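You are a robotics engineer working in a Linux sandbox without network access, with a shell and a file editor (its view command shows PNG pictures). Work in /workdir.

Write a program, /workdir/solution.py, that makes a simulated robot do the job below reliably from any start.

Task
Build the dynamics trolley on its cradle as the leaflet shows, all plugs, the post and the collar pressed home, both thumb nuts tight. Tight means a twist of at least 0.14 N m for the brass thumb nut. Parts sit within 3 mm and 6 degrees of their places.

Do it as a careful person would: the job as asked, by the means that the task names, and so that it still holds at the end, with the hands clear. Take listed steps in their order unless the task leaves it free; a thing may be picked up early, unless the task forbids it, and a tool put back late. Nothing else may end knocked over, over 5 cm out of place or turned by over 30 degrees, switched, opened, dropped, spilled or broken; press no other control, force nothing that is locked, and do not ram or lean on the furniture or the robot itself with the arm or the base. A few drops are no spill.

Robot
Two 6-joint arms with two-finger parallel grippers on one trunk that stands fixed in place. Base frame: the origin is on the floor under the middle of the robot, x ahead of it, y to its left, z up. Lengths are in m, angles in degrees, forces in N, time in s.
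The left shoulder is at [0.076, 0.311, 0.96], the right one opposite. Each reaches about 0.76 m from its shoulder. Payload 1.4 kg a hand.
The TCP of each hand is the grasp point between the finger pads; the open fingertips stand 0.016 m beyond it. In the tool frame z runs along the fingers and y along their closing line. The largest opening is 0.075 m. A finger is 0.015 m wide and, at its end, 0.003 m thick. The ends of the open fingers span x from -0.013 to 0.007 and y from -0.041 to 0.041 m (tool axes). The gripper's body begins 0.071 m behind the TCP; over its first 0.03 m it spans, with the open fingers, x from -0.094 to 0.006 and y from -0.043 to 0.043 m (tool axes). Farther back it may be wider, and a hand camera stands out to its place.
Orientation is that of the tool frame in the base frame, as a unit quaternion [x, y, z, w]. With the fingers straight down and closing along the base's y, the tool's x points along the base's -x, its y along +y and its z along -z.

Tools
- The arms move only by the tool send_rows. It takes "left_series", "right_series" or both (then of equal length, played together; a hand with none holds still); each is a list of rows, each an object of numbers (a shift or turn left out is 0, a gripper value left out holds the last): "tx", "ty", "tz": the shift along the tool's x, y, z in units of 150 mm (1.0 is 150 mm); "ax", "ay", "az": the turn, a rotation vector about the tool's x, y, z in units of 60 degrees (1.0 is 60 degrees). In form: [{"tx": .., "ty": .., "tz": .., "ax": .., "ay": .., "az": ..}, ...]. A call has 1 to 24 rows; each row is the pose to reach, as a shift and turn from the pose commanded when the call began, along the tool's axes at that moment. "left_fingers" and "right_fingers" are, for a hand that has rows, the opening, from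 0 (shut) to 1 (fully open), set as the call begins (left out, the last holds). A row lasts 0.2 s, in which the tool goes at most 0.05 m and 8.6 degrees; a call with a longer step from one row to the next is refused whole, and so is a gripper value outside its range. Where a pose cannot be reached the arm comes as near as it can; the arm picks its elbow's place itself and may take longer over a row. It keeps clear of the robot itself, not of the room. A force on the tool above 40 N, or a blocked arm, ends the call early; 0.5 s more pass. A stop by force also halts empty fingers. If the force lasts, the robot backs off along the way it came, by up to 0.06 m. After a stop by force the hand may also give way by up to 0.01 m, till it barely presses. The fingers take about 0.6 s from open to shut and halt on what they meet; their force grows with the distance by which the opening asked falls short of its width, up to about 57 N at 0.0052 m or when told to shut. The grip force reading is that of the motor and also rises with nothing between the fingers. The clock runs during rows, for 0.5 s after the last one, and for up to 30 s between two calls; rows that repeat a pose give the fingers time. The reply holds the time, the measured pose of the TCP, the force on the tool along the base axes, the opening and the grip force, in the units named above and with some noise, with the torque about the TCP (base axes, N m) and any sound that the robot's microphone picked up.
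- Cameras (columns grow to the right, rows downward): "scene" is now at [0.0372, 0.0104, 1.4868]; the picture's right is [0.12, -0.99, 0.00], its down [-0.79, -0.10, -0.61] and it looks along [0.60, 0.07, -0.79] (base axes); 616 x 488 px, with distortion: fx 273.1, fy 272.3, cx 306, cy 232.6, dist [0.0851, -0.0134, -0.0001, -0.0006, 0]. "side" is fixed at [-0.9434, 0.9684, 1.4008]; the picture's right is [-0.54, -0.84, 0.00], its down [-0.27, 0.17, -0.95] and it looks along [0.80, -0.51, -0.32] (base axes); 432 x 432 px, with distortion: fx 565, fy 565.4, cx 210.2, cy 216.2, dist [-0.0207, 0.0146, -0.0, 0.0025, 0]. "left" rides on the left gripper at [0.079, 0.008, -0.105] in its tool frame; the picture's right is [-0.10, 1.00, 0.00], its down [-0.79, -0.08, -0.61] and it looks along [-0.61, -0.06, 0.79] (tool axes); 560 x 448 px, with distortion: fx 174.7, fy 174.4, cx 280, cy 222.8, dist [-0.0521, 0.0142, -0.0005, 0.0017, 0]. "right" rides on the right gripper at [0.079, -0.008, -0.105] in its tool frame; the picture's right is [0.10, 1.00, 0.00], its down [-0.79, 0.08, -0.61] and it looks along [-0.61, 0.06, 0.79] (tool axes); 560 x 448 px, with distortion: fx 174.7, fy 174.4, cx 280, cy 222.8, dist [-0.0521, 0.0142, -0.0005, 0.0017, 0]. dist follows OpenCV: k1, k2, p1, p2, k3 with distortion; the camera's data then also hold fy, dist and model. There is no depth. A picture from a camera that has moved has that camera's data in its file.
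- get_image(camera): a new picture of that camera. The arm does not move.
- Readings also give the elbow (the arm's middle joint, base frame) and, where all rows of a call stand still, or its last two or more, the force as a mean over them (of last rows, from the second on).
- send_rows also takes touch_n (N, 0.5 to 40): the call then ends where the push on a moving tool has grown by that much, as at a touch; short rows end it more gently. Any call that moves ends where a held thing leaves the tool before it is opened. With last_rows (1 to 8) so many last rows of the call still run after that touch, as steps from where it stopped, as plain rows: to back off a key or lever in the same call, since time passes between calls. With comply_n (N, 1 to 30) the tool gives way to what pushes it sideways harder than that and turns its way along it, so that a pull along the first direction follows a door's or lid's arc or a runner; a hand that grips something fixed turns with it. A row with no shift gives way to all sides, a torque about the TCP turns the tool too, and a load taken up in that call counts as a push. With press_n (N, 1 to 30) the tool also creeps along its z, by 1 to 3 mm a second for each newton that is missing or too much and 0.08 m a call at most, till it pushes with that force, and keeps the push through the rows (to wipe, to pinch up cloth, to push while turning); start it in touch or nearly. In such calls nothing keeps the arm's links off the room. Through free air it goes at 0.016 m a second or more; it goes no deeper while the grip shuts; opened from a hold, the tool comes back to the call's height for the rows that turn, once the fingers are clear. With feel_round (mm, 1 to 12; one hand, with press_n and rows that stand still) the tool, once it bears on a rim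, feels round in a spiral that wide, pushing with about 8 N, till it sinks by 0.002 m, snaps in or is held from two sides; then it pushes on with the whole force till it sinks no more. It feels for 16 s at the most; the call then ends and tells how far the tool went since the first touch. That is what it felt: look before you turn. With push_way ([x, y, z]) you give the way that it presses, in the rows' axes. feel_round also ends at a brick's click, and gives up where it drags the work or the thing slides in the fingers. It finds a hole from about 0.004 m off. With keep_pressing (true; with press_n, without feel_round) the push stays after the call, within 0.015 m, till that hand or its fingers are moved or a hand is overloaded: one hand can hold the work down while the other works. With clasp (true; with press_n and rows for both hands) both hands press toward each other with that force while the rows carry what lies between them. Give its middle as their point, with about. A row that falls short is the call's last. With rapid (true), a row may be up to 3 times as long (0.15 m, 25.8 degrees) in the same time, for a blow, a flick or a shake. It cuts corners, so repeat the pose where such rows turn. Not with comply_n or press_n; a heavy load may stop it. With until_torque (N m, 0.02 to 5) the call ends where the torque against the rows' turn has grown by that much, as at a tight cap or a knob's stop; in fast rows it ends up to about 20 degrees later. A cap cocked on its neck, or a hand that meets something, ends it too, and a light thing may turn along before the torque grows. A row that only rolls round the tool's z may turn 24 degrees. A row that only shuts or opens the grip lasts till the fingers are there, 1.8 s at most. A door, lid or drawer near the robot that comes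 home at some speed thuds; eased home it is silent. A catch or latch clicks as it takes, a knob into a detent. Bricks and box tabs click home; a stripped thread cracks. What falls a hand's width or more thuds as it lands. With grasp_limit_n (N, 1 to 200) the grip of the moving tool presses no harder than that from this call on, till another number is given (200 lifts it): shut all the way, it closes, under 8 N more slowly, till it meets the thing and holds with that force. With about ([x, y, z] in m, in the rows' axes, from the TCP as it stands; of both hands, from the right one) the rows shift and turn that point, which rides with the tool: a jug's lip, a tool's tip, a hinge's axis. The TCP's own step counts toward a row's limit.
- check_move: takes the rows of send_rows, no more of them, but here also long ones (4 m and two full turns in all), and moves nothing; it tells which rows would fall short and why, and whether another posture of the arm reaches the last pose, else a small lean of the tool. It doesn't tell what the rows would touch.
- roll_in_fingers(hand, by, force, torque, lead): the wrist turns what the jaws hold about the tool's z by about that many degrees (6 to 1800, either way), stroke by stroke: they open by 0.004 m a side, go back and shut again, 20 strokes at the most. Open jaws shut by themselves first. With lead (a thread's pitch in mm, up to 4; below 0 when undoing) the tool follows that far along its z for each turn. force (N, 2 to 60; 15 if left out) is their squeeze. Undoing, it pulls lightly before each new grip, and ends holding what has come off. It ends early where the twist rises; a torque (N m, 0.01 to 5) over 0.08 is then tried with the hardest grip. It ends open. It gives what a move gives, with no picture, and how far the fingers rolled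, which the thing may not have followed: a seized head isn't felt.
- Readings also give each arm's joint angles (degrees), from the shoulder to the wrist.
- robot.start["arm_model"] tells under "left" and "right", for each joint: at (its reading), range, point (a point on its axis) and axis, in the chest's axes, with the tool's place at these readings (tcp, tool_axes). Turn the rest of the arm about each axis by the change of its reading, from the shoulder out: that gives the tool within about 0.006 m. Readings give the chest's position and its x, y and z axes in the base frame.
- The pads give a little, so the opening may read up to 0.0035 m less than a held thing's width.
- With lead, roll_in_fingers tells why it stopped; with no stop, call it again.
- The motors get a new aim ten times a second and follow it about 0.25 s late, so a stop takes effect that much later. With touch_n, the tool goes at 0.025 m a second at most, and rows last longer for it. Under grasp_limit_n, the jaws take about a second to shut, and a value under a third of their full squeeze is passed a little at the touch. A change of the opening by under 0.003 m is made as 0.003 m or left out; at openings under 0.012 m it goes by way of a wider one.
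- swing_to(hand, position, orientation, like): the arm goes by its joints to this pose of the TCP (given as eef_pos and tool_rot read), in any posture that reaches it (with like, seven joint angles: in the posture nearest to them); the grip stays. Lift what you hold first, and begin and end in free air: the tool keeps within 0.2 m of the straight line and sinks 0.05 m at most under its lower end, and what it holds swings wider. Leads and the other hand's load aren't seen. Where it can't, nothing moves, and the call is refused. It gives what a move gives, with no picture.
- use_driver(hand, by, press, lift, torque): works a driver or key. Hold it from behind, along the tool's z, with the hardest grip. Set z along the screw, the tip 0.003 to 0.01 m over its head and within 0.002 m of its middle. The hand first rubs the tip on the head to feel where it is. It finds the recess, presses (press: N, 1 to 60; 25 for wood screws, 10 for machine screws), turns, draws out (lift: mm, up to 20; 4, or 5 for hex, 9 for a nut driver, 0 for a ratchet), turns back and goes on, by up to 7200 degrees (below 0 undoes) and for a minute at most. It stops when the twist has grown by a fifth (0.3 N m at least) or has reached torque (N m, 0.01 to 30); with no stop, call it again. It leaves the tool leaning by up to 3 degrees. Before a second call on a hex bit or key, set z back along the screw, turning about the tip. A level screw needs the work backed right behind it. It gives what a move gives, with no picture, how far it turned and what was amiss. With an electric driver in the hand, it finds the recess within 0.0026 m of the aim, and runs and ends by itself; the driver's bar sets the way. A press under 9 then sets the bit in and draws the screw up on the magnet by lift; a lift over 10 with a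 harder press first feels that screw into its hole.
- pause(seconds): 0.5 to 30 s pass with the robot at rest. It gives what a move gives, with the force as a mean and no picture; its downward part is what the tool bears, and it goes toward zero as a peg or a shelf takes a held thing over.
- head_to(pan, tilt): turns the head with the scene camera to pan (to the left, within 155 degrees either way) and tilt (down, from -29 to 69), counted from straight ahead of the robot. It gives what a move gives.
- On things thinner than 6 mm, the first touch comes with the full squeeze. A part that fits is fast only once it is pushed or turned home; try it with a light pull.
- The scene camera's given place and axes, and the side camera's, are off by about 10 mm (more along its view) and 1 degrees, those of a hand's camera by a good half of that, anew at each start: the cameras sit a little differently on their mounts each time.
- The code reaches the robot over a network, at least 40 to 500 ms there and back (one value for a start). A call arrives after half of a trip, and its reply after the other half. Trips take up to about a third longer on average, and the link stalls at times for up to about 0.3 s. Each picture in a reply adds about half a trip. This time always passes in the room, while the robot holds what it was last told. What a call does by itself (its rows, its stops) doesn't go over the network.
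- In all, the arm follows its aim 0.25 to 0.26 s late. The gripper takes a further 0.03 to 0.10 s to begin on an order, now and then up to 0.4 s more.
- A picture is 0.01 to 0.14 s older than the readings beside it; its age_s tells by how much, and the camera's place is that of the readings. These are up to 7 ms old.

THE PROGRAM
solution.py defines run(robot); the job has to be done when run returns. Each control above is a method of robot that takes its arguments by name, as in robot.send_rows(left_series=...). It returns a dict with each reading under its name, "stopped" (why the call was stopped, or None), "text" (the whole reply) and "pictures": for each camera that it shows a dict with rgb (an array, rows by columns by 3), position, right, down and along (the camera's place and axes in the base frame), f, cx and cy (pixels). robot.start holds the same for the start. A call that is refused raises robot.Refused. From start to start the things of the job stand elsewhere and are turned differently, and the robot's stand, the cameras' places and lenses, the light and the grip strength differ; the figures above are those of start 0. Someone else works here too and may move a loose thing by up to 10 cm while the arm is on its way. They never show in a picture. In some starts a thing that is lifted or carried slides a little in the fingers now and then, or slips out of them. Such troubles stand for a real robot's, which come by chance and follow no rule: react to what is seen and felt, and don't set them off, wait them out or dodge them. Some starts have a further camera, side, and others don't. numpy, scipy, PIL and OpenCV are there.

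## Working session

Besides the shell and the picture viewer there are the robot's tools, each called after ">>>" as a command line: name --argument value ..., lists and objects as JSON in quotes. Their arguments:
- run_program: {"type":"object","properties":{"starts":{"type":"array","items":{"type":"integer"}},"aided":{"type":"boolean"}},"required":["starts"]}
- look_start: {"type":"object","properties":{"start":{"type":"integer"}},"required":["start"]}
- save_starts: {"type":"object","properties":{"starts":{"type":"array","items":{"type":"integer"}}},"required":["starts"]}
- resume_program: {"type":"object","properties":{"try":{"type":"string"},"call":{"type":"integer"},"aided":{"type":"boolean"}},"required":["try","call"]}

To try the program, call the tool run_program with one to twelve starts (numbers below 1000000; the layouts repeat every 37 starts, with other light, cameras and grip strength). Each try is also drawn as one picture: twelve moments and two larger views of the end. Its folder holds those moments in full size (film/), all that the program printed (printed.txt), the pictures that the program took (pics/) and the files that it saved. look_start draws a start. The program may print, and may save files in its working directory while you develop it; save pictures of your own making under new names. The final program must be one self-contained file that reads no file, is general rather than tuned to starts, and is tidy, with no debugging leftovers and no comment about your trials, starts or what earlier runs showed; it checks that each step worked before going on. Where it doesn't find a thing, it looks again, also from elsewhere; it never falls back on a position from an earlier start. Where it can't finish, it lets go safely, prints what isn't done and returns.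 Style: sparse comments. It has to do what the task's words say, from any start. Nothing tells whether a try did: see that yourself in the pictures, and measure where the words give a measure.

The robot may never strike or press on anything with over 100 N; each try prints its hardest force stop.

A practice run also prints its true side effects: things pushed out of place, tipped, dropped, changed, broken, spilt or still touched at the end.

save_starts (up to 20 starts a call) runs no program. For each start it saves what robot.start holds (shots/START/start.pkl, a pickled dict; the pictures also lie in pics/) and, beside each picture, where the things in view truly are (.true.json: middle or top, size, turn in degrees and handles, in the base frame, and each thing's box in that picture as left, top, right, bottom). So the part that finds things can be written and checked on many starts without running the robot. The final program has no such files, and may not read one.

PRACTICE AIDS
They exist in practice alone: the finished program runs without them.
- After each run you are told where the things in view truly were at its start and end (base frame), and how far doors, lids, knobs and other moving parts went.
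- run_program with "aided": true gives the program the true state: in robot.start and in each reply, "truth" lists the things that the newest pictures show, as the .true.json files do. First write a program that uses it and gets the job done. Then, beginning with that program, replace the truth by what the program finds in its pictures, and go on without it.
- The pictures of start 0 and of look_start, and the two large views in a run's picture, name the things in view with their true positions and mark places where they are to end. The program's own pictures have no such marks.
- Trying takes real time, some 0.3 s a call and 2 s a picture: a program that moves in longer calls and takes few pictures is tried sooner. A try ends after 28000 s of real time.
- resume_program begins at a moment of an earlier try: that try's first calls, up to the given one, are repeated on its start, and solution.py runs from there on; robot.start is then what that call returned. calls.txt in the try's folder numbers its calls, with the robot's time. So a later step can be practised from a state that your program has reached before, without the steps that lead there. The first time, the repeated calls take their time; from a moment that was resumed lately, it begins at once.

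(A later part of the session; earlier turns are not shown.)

```bash
cd /workdir; ls; ls src dev; wc -l src/*
```

```text
dev
pics
runs
shots
solution.py
src
start0
tmp
dev:
__pycache__
ba.py
ba2.py
ed.py
ex.py
go.py
lg.sh
lib.py
mock.py
models.py
models_over.py
plot.py
show.py
truth.py

src:
a_geom.py
b_models.py
c_view.py
d_chain.py
e_belief.py
f_hand.py
g_cell.py
h_find.py
i_plan.py
j_build.py
k_turn.py
l_run.py
   217 src/a_geom.py
   178 src/b_models.py
   142 src/c_view.py
    71 src/d_chain.py
   176 src/e_belief.py
   137 src/f_hand.py
   262 src/g_cell.py
   307 src/h_find.py
   188 src/i_plan.py
   542 src/j_build.py
    91 src/k_turn.py
   158 src/l_run.py
  2469 total
```

```bash
cd /workdir; cat src/a_geom.py src/b_models.py
```

```text
"""Builds the dynamics trolley. Lengths are in mm, poses are 4 x 4 matrices."""
import bisect
import collections
import contextlib
import functools
import heapq
import itertools

import cv2
import numpy as np
from scipy.optimize import least_squares
from scipy.spatial import ConvexHull
from scipy.spatial.transform import Rotation

EX, EY, EZ = np.eye(3)
HANDS = ('left', 'right')


def at(x=0.0, y=0.0, z=0.0):
    T = np.eye(4)
    T[:3, 3] = x, y, z
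    return T


def step(d):
    """The pose for a shift d[:3] and a rotation vector d[3:]."""
    T = at(*d[:3])
    T[:3, :3] = cv2.Rodrigues(np.array(d[3:], float))[0]
    return T


def rotvec(R):
    w = np.array([R[2, 1] - R[1, 2], R[0, 2] - R[2, 0], R[1, 0] - R[0, 1]]) / 2
    s, c = np.linalg.norm(w), (R[0, 0] + R[1, 1] + R[2, 2] - 1) / 2
    if s > 1e-6:
        return w * np.arctan2(s, c) / s
    return w if c > 0 else Rotation.from_matrix(R[:3, :3]).as_rotvec()


def unstep(T):
    return np.r_[T[:3, 3], rotvec(T)]


def turn(axis, degrees):
    return step(np.r_[0, 0, 0, np.asarray(axis) * np.radians(degrees)])


def inv(T):
    out = T.copy()
    out[..., :3, :3] = np.swapaxes(T[..., :3, :3], -1, -2)
    out[..., :3, 3:] = -out[..., :3, :3] @ T[..., :3, 3:]
    return out


def apply(T, points):
    if T.ndim == 2:
        return np.asarray(points) @ T[:3, :3].T + T[:3, 3]
    return points @ np.swapaxes(T[..., :3, :3], -1, -2) + T[..., None, :3, 3]


def blend(A, B, share):
    return A @ step(unstep(inv(A) @ B) * share)


def angle(A, B):
    return np.degrees(np.linalg.norm(rotvec(A[:3, :3].T @ B[:3, :3])))


def norm(v):
    return np.linalg.norm(v, axis=-1)


def unit(v):
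    return v / np.maximum(norm(v)[..., None], 1e-12)


def bell(x):
    return np.exp(-0.5 * x * x)


def skew(v):
    return np.array([[0, -v[2], v[1]], [v[2], 0, -v[0]], [-v[1], v[0], 0]])


def twist_map(T):
    """Maps a small step in the frame T to a twist about the world's origin."""
    R = T[:3, :3]
    return np.block([[R, skew(T[:3, 3]) @ R], [np.zeros((3, 3)), R]])


class Solid:
    """A convex piece of one colour. Colour None hides what lies behind it.

    A shiny piece mirrors its surroundings; shade tells by how much light and shadow may change its tone."""

    def __init__(self, corners, colour, drawn=True, hard=True, shiny=False, shade=0.0):
        self.corners = np.array(corners, float)
        self.colour, self.shiny, self.shade = colour, shiny, shade
        self.drawn = drawn and colour is not None
        self.hard = hard
        self.hull = ConvexHull(self.corners)
        eq = self.hull.equations
        self.planes = eq[np.unique(eq.round(5) + 0.0, axis=0, return_index=True)[1]]

    def edges(self):
        """Corner pairs with the normals of the two faces that meet there."""
        hull = self.hull
        for a, (simplex, others) in enumerate(zip(hull.simplices, hull.neighbors)):
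            for k, b in enumerate(others):
                n, m = hull.equations[a, :3], hull.equations[b, :3]
                if a < b and n @ m < 0.9999:
                    yield simplex[k - 1], simplex[k - 2], n, m


def box(x, y, z, colour, **kw):
    """Each extent is a pair of bounds or a half width."""
    spans = [(-s, s) if np.isscalar(s) else s for s in (x, y, z)]
    return Solid(list(itertools.product(*spans)), colour, **kw)


def rod(axis, centre, span, radius, colour, tip=None, **kw):
    """A cylinder or cone along axis 0, 1 or 2; centre gives the two other coordinates."""
    a = np.linspace(0, 2 * np.pi, 32 if radius > 8 else 20, endpoint=False)
    ring = np.c_[np.cos(a), np.sin(a)]
    ends = zip(span, (radius, radius if tip is None else tip))
    return Solid(np.vstack([np.insert(ring * r + centre, axis, h, 1) for h, r in ends]), colour, **kw)


def hole(x, y, z, radius, colour):
    return rod(2, (x, y), (z - 0.1, z + 0.05), radius, colour, hard=False)


class Shape:
    def __init__(self, *solids):
        self.solids = solids
        self.corners = np.vstack([s.corners for s in solids])
        self.low = np.array([s.corners.min(0) for s in solids])
        self.high = np.array([s.corners.max(0) for s in solids])
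        self.centres = (self.low + self.high) / 2
        self.radii = norm(self.high - self.low) / 2
        self.centre = (self.low.min(0) + self.high.max(0)) / 2
        self.radius = norm(self.corners - self.centre).max()
        self.colours = np.array([s.colour or (-1, -1, -1) for s in solids], float)
        self.finish = np.array([(s.shiny, s.shade) for s in solids])
        rows, first = [], 0
        for k, s in enumerate(solids):
            for i, j, n, m in s.edges() if s.drawn else ():
                length = norm(s.corners[j] - s.corners[i])
                count = int(length / 0.9) + 1
                t = (np.arange(count) + 0.5) / count
                rows.append(np.c_[t, np.tile(np.r_[first + i, first + j, k, length / count, n, m], (count, 1))])
            first += len(s.corners)
        rows = np.vstack(rows) if rows else np.zeros((0, 11))
        self.share, self.ends, self.owner = rows[:, :1], rows[:, 1:3].astype(int), rows[:, 3].astype(int)
        self.length, self.faces = rows[:, 4], rows[:, 5:].reshape(-1, 2, 3)
        a, b = self.corners[self.ends.T]
        self.points, self.tangents = a + (b - a) * self.share, unit(b - a)
        self._skins = {}

    def skin(self, spacing):
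        """Points on the surface, for clearance checks."""
        if spacing not in self._skins:
            hard = [s for s in self.solids if s.hard]
            points = [s.corners for s in hard]
            for tri in np.vstack([s.corners[s.hull.simplices] for s in hard]):
                n = int(norm(tri - np.roll(tri, 1, 0)).max() / spacing) + 1
                points.append(np.array([(i, j, n - i - j) for i in range(n + 1) for j in range(n + 1 - i)]) / n @ tri)
            points = np.vstack(points)
            self._skins[spacing] = points[np.unique(np.round(points / spacing) + 0.0, axis=0, return_index=True)[1]]
        return self._skins[spacing]

    def distance(self, points, limit):
        """Lower bounds of the points' distances to the shape, at most limit; negative inside."""
        out = np.full(points.shape[:-1], float(limit))
        near = ((points > self.low.min(0) - limit) & (points < self.high.max(0) + limit)).all(-1)
        if near.any():
            points, best = points[near], out[near]
            for k in np.flatnonzero((self.low - limit < points.max(0)).all(1) & (self.high + limit > points.min(0)).all(1)):
                solid = self.solids[k]
                gap = np.maximum(self.low[k] - points, points - self.high[k])
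                close = np.flatnonzero(np.maximum(np.maximum(gap[:, 0], gap[:, 1]), gap[:, 2]) < best)
                if solid.hard and len(close):
                    inner = (solid.planes[:, :3] @ points[close].T + solid.planes[:, 3:]).max(0)
                    inner = np.where(inner > 0, np.maximum(inner, norm(np.maximum(gap[close], 0))), inner)
                    best[close] = np.minimum(best[close], inner)
            out[near] = best
        return out


def cast(origin, rays, bodies):
    """For each ray the first hit among (shape, pose) pairs: body, solid and colour, as lit from above."""
    depth = np.full(len(rays), np.inf)
    body, solid = np.full((2, len(rays)), -1)
    colour = np.full((len(rays), 3), -1.0)
    for b, (shape, T) in enumerate(bodies):
        o = (origin - T[:3, 3]) @ T[:3, :3]
        c = shape.centre - o
        chosen = np.arange(len(rays))
        if c @ c > shape.radius ** 2:
            chosen = np.flatnonzero(rays @ (T[:3, :3] @ c) > np.sqrt(c @ c - shape.radius ** 2))
            if not len(chosen):
                continue
        d = rays[chosen] @ T[:3, :3]
        c = shape.centres - o
        reach = (c * c).sum(1) - shape.radii ** 2
        near = c @ d.T > np.where(reach > 0, np.sqrt(np.abs(reach)), -np.inf)[:, None]
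        for k in np.flatnonzero(near.any(1)):
            planes = shape.solids[k].planes
            rate = planes[:, :3] @ d[near[k]].T
            t = -(planes[:, :3] @ o + planes[:, 3])[:, None] / np.where(rate == 0, 1e-12, rate)
            entries = np.where(rate < 0, t, -np.inf)
            enter = entries.max(0)
            i = chosen[near[k]]
            hit = (enter > 0) & (enter < np.where(rate < 0, np.inf, t).min(0)) & (enter < depth[i])
            i, light = i[hit], 0.79 + 0.28 * (planes[entries[:, hit].argmax(0), :3] @ T[2, :3])
            depth[i], body[i], solid[i], colour[i] = enter[hit], b, k, shape.colours[k] * light[:, None]
    return body, solid, colour
GREY, WOOD, PLATE, BROWN = (140, 140, 129), (164, 129, 86), (60, 60, 60), (112, 76, 46)
BLUE, WHITE, RED, GREEN = (33, 58, 106), (212, 208, 202), (168, 45, 36), (50, 107, 62)
YELLOW, BRASS, BLACK, IRON = (185, 146, 40), (145, 113, 45), (40, 39, 41), (66, 65, 70)
STEEL, ALLOY, FINGER, WALL = (160, 157, 155), (150, 148, 152), (66, 63, 62), (220, 215, 210)
BOTH = (-1, 1)
TABLE = 740.0


def pins(*places):
    return [rod(2, p, span, 2, (215, 213, 215), tip) for p in places for span, tip in (((-7, 0), 2), ((-7, -10), 0.7))]


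def room_shapes(x, y):
    """The table top and what stands around it, for a cradle at x, y."""
    top = box((x - 243, x + 555), (y - 733, y + 800), (-30, 0), GREY, drawn=False)
    others = [box((-400, 163), 420, (600, 885), (70, 68, 70), drawn=False),
              box((-500, 2500), 2500, (-10, 0), (80, 80, 82), drawn=False),
              box((x + 560, x + 570), 2500, (0, 2500), WALL, drawn=False),
              box((-500, 1300), (y - 745, y - 733), (0, 2500), WALL, drawn=False),
              box((-500, 1300), (2000, 2010), (0, 2500), WALL, drawn=False),
              Solid([(x + d, y + s * 270, TABLE + z) for d, z in ((165, 0), (330, 0), (230, 260), (330, 260)) for s in BOTH],
                    (215, 208, 195), drawn=False),
              box((x + 25, x + 285), (y + 495, y + 780), (TABLE, TABLE + 50), None)]
    return Shape(top), Shape(*others)


def cradle_shape():
    solids = [box(147.7, 58.5, (0, 15.5), PLATE), box(130, 24.6, (15.5, 35.1), BROWN)]
    for s in BOTH:
        solids.append(box((s * 130.5, s * 138.7), 24.6, (15.5, 39.2), BROWN))
        solids += [box((s * 37.5, s * 52.6), (t * 29.5, t * 36.5), (15.5, 39.2), BROWN) for t in BOTH]
    return Shape(*solids)


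def chassis_shape():
    solids = [box(130, 29, (35.1, 38.8), BLUE)]
    for s, end, shade in ((-1, WHITE, (85, 82, 76)), (1, RED, (75, 12, 12))):
        solids += [box((s * 110, s * 130), 29, (38.8, 50.7), end), box(84.6, (s * 24.1, s * 29), (38.8, 50.7), BLUE),
                   rod(2, (s * 52, 0), (38.8, 65), 8, BLUE), rod(2, (s * 52, 0), (65, 82.7), 3, STEEL),
                   box((s * 31, s * 33.3), 17.8, (38.8, 47), BLUE, drawn=False)]
        for t in BOTH:
            x, wall = s * 88 + t * 12.5, (t * 24.1, t * 29)
            solids += [box((x - 7.2, x + 7.2), 8.6, (38.8, 49.2), BLUE), hole(x, 0, 49.2, 2.7, (8, 13, 26)),
                       hole(s * 120, t * 9, 50.7, 2.7, shade), box((s * 91.4, s * 110), wall, (38.8, 50.7), BLUE),
                       box((s * 84.6, s * 91.4), wall, (38.8, 43.7), (185, 182, 176)),
                       box((s * 13, s * 31), (t * 15.6, t * 17.8), (38.8, 47), BLUE, drawn=False)]
    return Shape(*solids)


@functools.lru_cache(64)
def hand_shape(hand, opening):
    """The gripper in its tool frame, with its camera and wrist."""
    levels = [(16, 5.8, -4.7, -0.25, 2.4), (6, 6.2, -15.6, -0.05, 3.9), (-4, 5, -23.7, 0.2, 6.5),
              (-16, 6.5, -35.4, 1.1, 8.6), (-30, 6, -47, 1.7, 15), (-50, 6.5, -80, 2, 28)]
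    side = 7.8 if hand == 'left' else -7.8
    solids = [box((-94, 7), 44, (-102, -57), None), rod(2, (-44, 0), (-205, -102), 33, None),
              box((-12, 74), (side - 5, side + 5), (-120, -109), None),
              box((73, 100), (side - 13, side + 13), (-129, -106), None)]
    for s in BOTH:
        rings = [[(x, s * (opening / 2 + y), z) for x, y in ((front, face), (front, out), (back, face), (back, 0.4 * face + 0.6 * out))]
                 for z, front, back, face, out in levels]
        solids += [Solid(rings[k] + rings[k + 1], FINGER, drawn=k < 4) for k in range(5)]
        solids.append(box((-92, 7), (s * (opening / 2 + 2), s * (opening / 2 + 29)), (-70, -50), None))
    return Shape(*solids)


@functools.lru_cache(None)
def hand_skin(hand, fine):
    """Points on the shut gripper, and the side to which each goes as it opens."""
    shape = hand_shape(hand, 20)
    frame, fingers = Shape(*shape.solids[:4]), Shape(*shape.solids[4:])
    if fine:
        tips, rest = fingers.skin(2.5), fingers.skin(6)
        points = [frame.skin(11), tips[tips[:, 2] > -6], rest[rest[:, 2] <= -6]]
    else:
        corners = np.unique(fingers.corners, axis=0)
        points = [Shape(shape.solids[0], shape.solids[3]).corners, corners[np.isin(corners[:, 2], (16, 6, -16, -50))]]
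    side = np.r_[np.zeros(len(points[0])), np.sign(np.vstack(points[1:])[:, 1])][:, None] * EY
    return np.vstack(points) - 10 * side, side


def hand_points(hand, opening, fine=True):
    points, side = hand_skin(hand, fine)
    return points + side * np.asarray(opening)[..., None, None] / 2


class Kind:
    """A sort of part. holds: (pose, half sizes, axes along which the fingers may close).

    turns: how many turns about z leave it unchanged. weight is in N. shows: the least score that it has in a picture.
    corner: the slopes along x and y with which it is lowered. poke: the opening of fingers that press on its top.
    falls: the height over its seat from which it slides home by itself. play: how far off its seat it still goes in.
    """

    def __init__(self, solids, holds, turns, pressed=False, play=0.6, weight=0.15, flips=False, shows=0.25,
                 corner=(0, 0), poke=0, falls=2, thin=False):
        self.shape = Shape(*solids)
        self.holds, self.pressed, self.play, self.weight, self.falls = holds, pressed, play, weight, falls
        self.round, self.flips, self.shows, self.thin = turns > 2, flips, shows, thin
        self.same = np.array([turn(EZ, 360 * k / turns) @ turn(EX, 180 * f) for f in range(1 + flips) for k in range(turns)])
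        self.colour, self.corner, self.poke = solids[0].colour, np.r_[corner, 0], poke

    def rocked(self, x, y):
        """The turn that takes the corner on those sides down."""
        return step(np.r_[0, 0, 0, np.cross(EZ, self.corner * (x, y, 0))])

    def grips(self):
        return make_grips(self)


def disc(radius, height, bore, colour, shade, **kw):
    solids = [rod(2, (0, 0), (0, height), radius, colour), hole(0, 0, height, bore, shade)]
    return Kind(solids, [(at(z=height / 2), (0, radius, height / 2), 'y')], 24, **kw)


def make_kinds():
    plug = pins((0, -9), (0, 9))
    block = [(at(0, y, 8.8), (8.7, 7.7, 8.8), 'x') for y in (-8, 8)] + [(at(z=8.8), (8.7, 15.7, 8.8), 'xy')]
    wheels = [rod(2, (0, 0), (-36.5, 36.5), 2.4, (135, 130, 128))]
    for s in BOTH:
        wheels += [rod(2, (0, 0), (s * 36.5, s * 43.8), 23, BLACK), rod(2, (0, 0), (s * 36.4, s * 43.9), 19.8, (190, 183, 172)),
                   rod(2, (0, 0), (s * 31, s * 36.5), 5, (180, 173, 162), drawn=False)]
    deck = [box(105, 27, (0, 6.2), ALLOY), rod(2, (0, 0), (6.2, 13.8), 12.8, BLACK), hole(0, 0, 13.8, 4, (12, 12, 12)),
            box((-100, -80), 20, (6.2, 11), GREEN)]
    for s in BOTH:
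        deck += [hole(s * 52, 0, 6.2, 3.3, (60, 55, 52)), hole(-90, s * 9, 11, 2.5, (18, 50, 25))]
    boss = [(turn(EZ, yaw) @ at(z=10), (12.8, 0, 3.8), 'x') for yaw in range(-60, 61, 15)]
    ring = rod(2, (-14, 0), (7.9, 10.1), 8, None)
    return {
        'wheel set': Kind(wheels, [(at(z=16.5), (0, 2.4, 8), 'y'), (at(z=40.1), (0, 23, 3.6), 'y'),
                                   (at(15, 0, 40.1), (7, 10, 3.7), 'z')], 24, weight=0.4, flips=True),
        'ballast': Kind([box(30, 15, (0, 20), IRON)], [(at(z=10), (30, 15, 10), 'xy')], 2, weight=2.6, corner=(0.05, 0.1)),
        'keeper': Kind([box(19.8, 8.6, (0, 14), YELLOW)] + pins((-12.5, 0), (12.5, 0)),
                       [(at(z=7), (19.8, 8.6, 7), 'xyz'), (at(11, 0, 7), (8.8, 8.6, 7), 'y')], 2, True, 0.75),
        'tow eye': Kind([box(8.7, 15.7, (0, 17.6), WHITE, shade=0.3), ring] + plug, block, 1, True, 0.75),
        'buffer': Kind([box(8.7, 15.7, (0, 17.6), RED), rod(0, (0, 9), (8.7, 18), 3.8, STEEL),
                        rod(0, (0, 9), (18, 27.3), 7.8, BLACK)] + plug, block, 1, True, 0.75),
        'deck': Kind(deck, [(at(z=3.1), (15, 27, 3.1), 'y'), *boss], 1, weight=1.5),
        'nut': Kind([rod(2, (0, 0), (4, 14), 10.8, BRASS), rod(2, (0, 0), (0, 4), 7, BRASS), hole(0, 0, 14, 3.2, (45, 30, 10))],
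                    [(at(z=9), (0, 10.5, 5), 'y')], 24),
        'post': Kind([rod(2, (0, 0), span, radius, (128, 124, 122), shiny=True) for span, radius in (((0, 46), 5.6), ((-13, 0), 3.8))],
                     [(at(z=30), (0, 5.6, 15), 'y')], 24, True, shows=-1),
        'brass mass': disc(24, 7, 6.5, BRASS, (110, 85, 55), weight=1, falls=10),
        'red mass': disc(24, 11, 6.5, RED, (80, 25, 20), weight=1, falls=10),
        'clip': Kind([box(9.6, 13.8, (0, 15.4), GREEN), box(14.8, 7, (12, 31.8), GREEN)] + plug,
                     [(at(z=23), (14.8, 7, 8.8), 'xy'), (at(z=7.5), (9.6, 13.8, 7.5), 'xy')], 2, True, 0.75),
        'collar': disc(12, 14, 6.4, (52, 51, 54), (20, 18, 17), pressed=True, poke=15),
        'card': Kind([box(45, 1, (0, 25.8), BLACK)] + [box((s * 20.2, s * 45), 1, (25.8, 55), BLACK) for s in BOTH],
                     [(at(32.6, 0, 42), (12.4, 1, 13), 'y'), (at(z=19), (18, 1, 6.8), 'y')], 2, falls=8, thin=True),
    }


ON_ITS_WHEELS = turn(EX, 90)
BOARD = box(125, 140, (0, 22), WOOD)
BOARDS = [
    ([box((s * 60, s * 85), (76, 124), (22, 32), WOOD, drawn=False) for s in BOTH]
     + [hole(83 + s * 12.5, y, 22, 3.3, (55, 38, 20)) for s in BOTH for y in (-105, -45)],
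     [('deck', at(0, 100, 32)), ('ballast', at(-60, 35, 22)), ('wheel set', at(-76, -75, 45) @ ON_ITS_WHEELS),
      ('wheel set', at(2, -75, 45) @ ON_ITS_WHEELS), ('keeper', at(83, -45, 22)), ('keeper', at(83, -105, 22))]),
    ([box(30, (110 + s * 1.5, 110 + s * 9), (22, 34), (160, 120, 78)) for s in BOTH],
     [('card', at(0, 110, 22)), ('clip', at(-85, 45, 22)), ('tow eye', at(-5, 45, 22)), ('buffer', at(65, 45, 22)),
      ('brass mass', at(-80, -25, 32)), ('brass mass', at(0, -25, 32)), ('red mass', at(80, -25, 32)),
      ('nut', at(-85, -100, 22)), ('nut', at(-20, -100, 22)), ('collar', at(35, -100, 22)), ('post', at(85, -100, 22))]),
]
# The leaflet's steps: the part, what carries it, its place there, and its way from the first touch to that place.
STEPS = [
    ('wheel set', 'chassis', at(88, 0, 46.2) @ ON_ITS_WHEELS, 8), ('wheel set', 'chassis', at(-88, 0, 46.2) @ ON_ITS_WHEELS, 8),
    ('ballast', 'chassis', at(0, 0, 38.8), 8),
    ('keeper', 'chassis', at(88, 0, 49.2), 10), ('keeper', 'chassis', at(-88, 0, 49.2), 10),
    ('tow eye', 'chassis', at(-120, 0, 50.7), 10), ('buffer', 'chassis', at(120, 0, 50.7), 10),
    ('deck', 'chassis', at(0, 0, 65), 17.7),
    ('nut', 'chassis', at(-52, 0, 77), 5.8), ('nut', 'chassis', at(52, 0, 77), 5.8),
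    ('post', 'deck', at(0, 0, 13.8), 13),
    ('brass mass', 'deck', at(0, 0, 13.8), 46), ('brass mass', 'deck', at(0, 0, 20.8), 39), ('red mass', 'deck', at(0, 0, 27.8), 32),
    ('clip', 'deck', at(-90, 0, 11), 10), ('collar', 'deck', at(0, 0, 38.8), 21),
    ('card', 'clip', at(0, 0, 15.4), 16.4),
]
```

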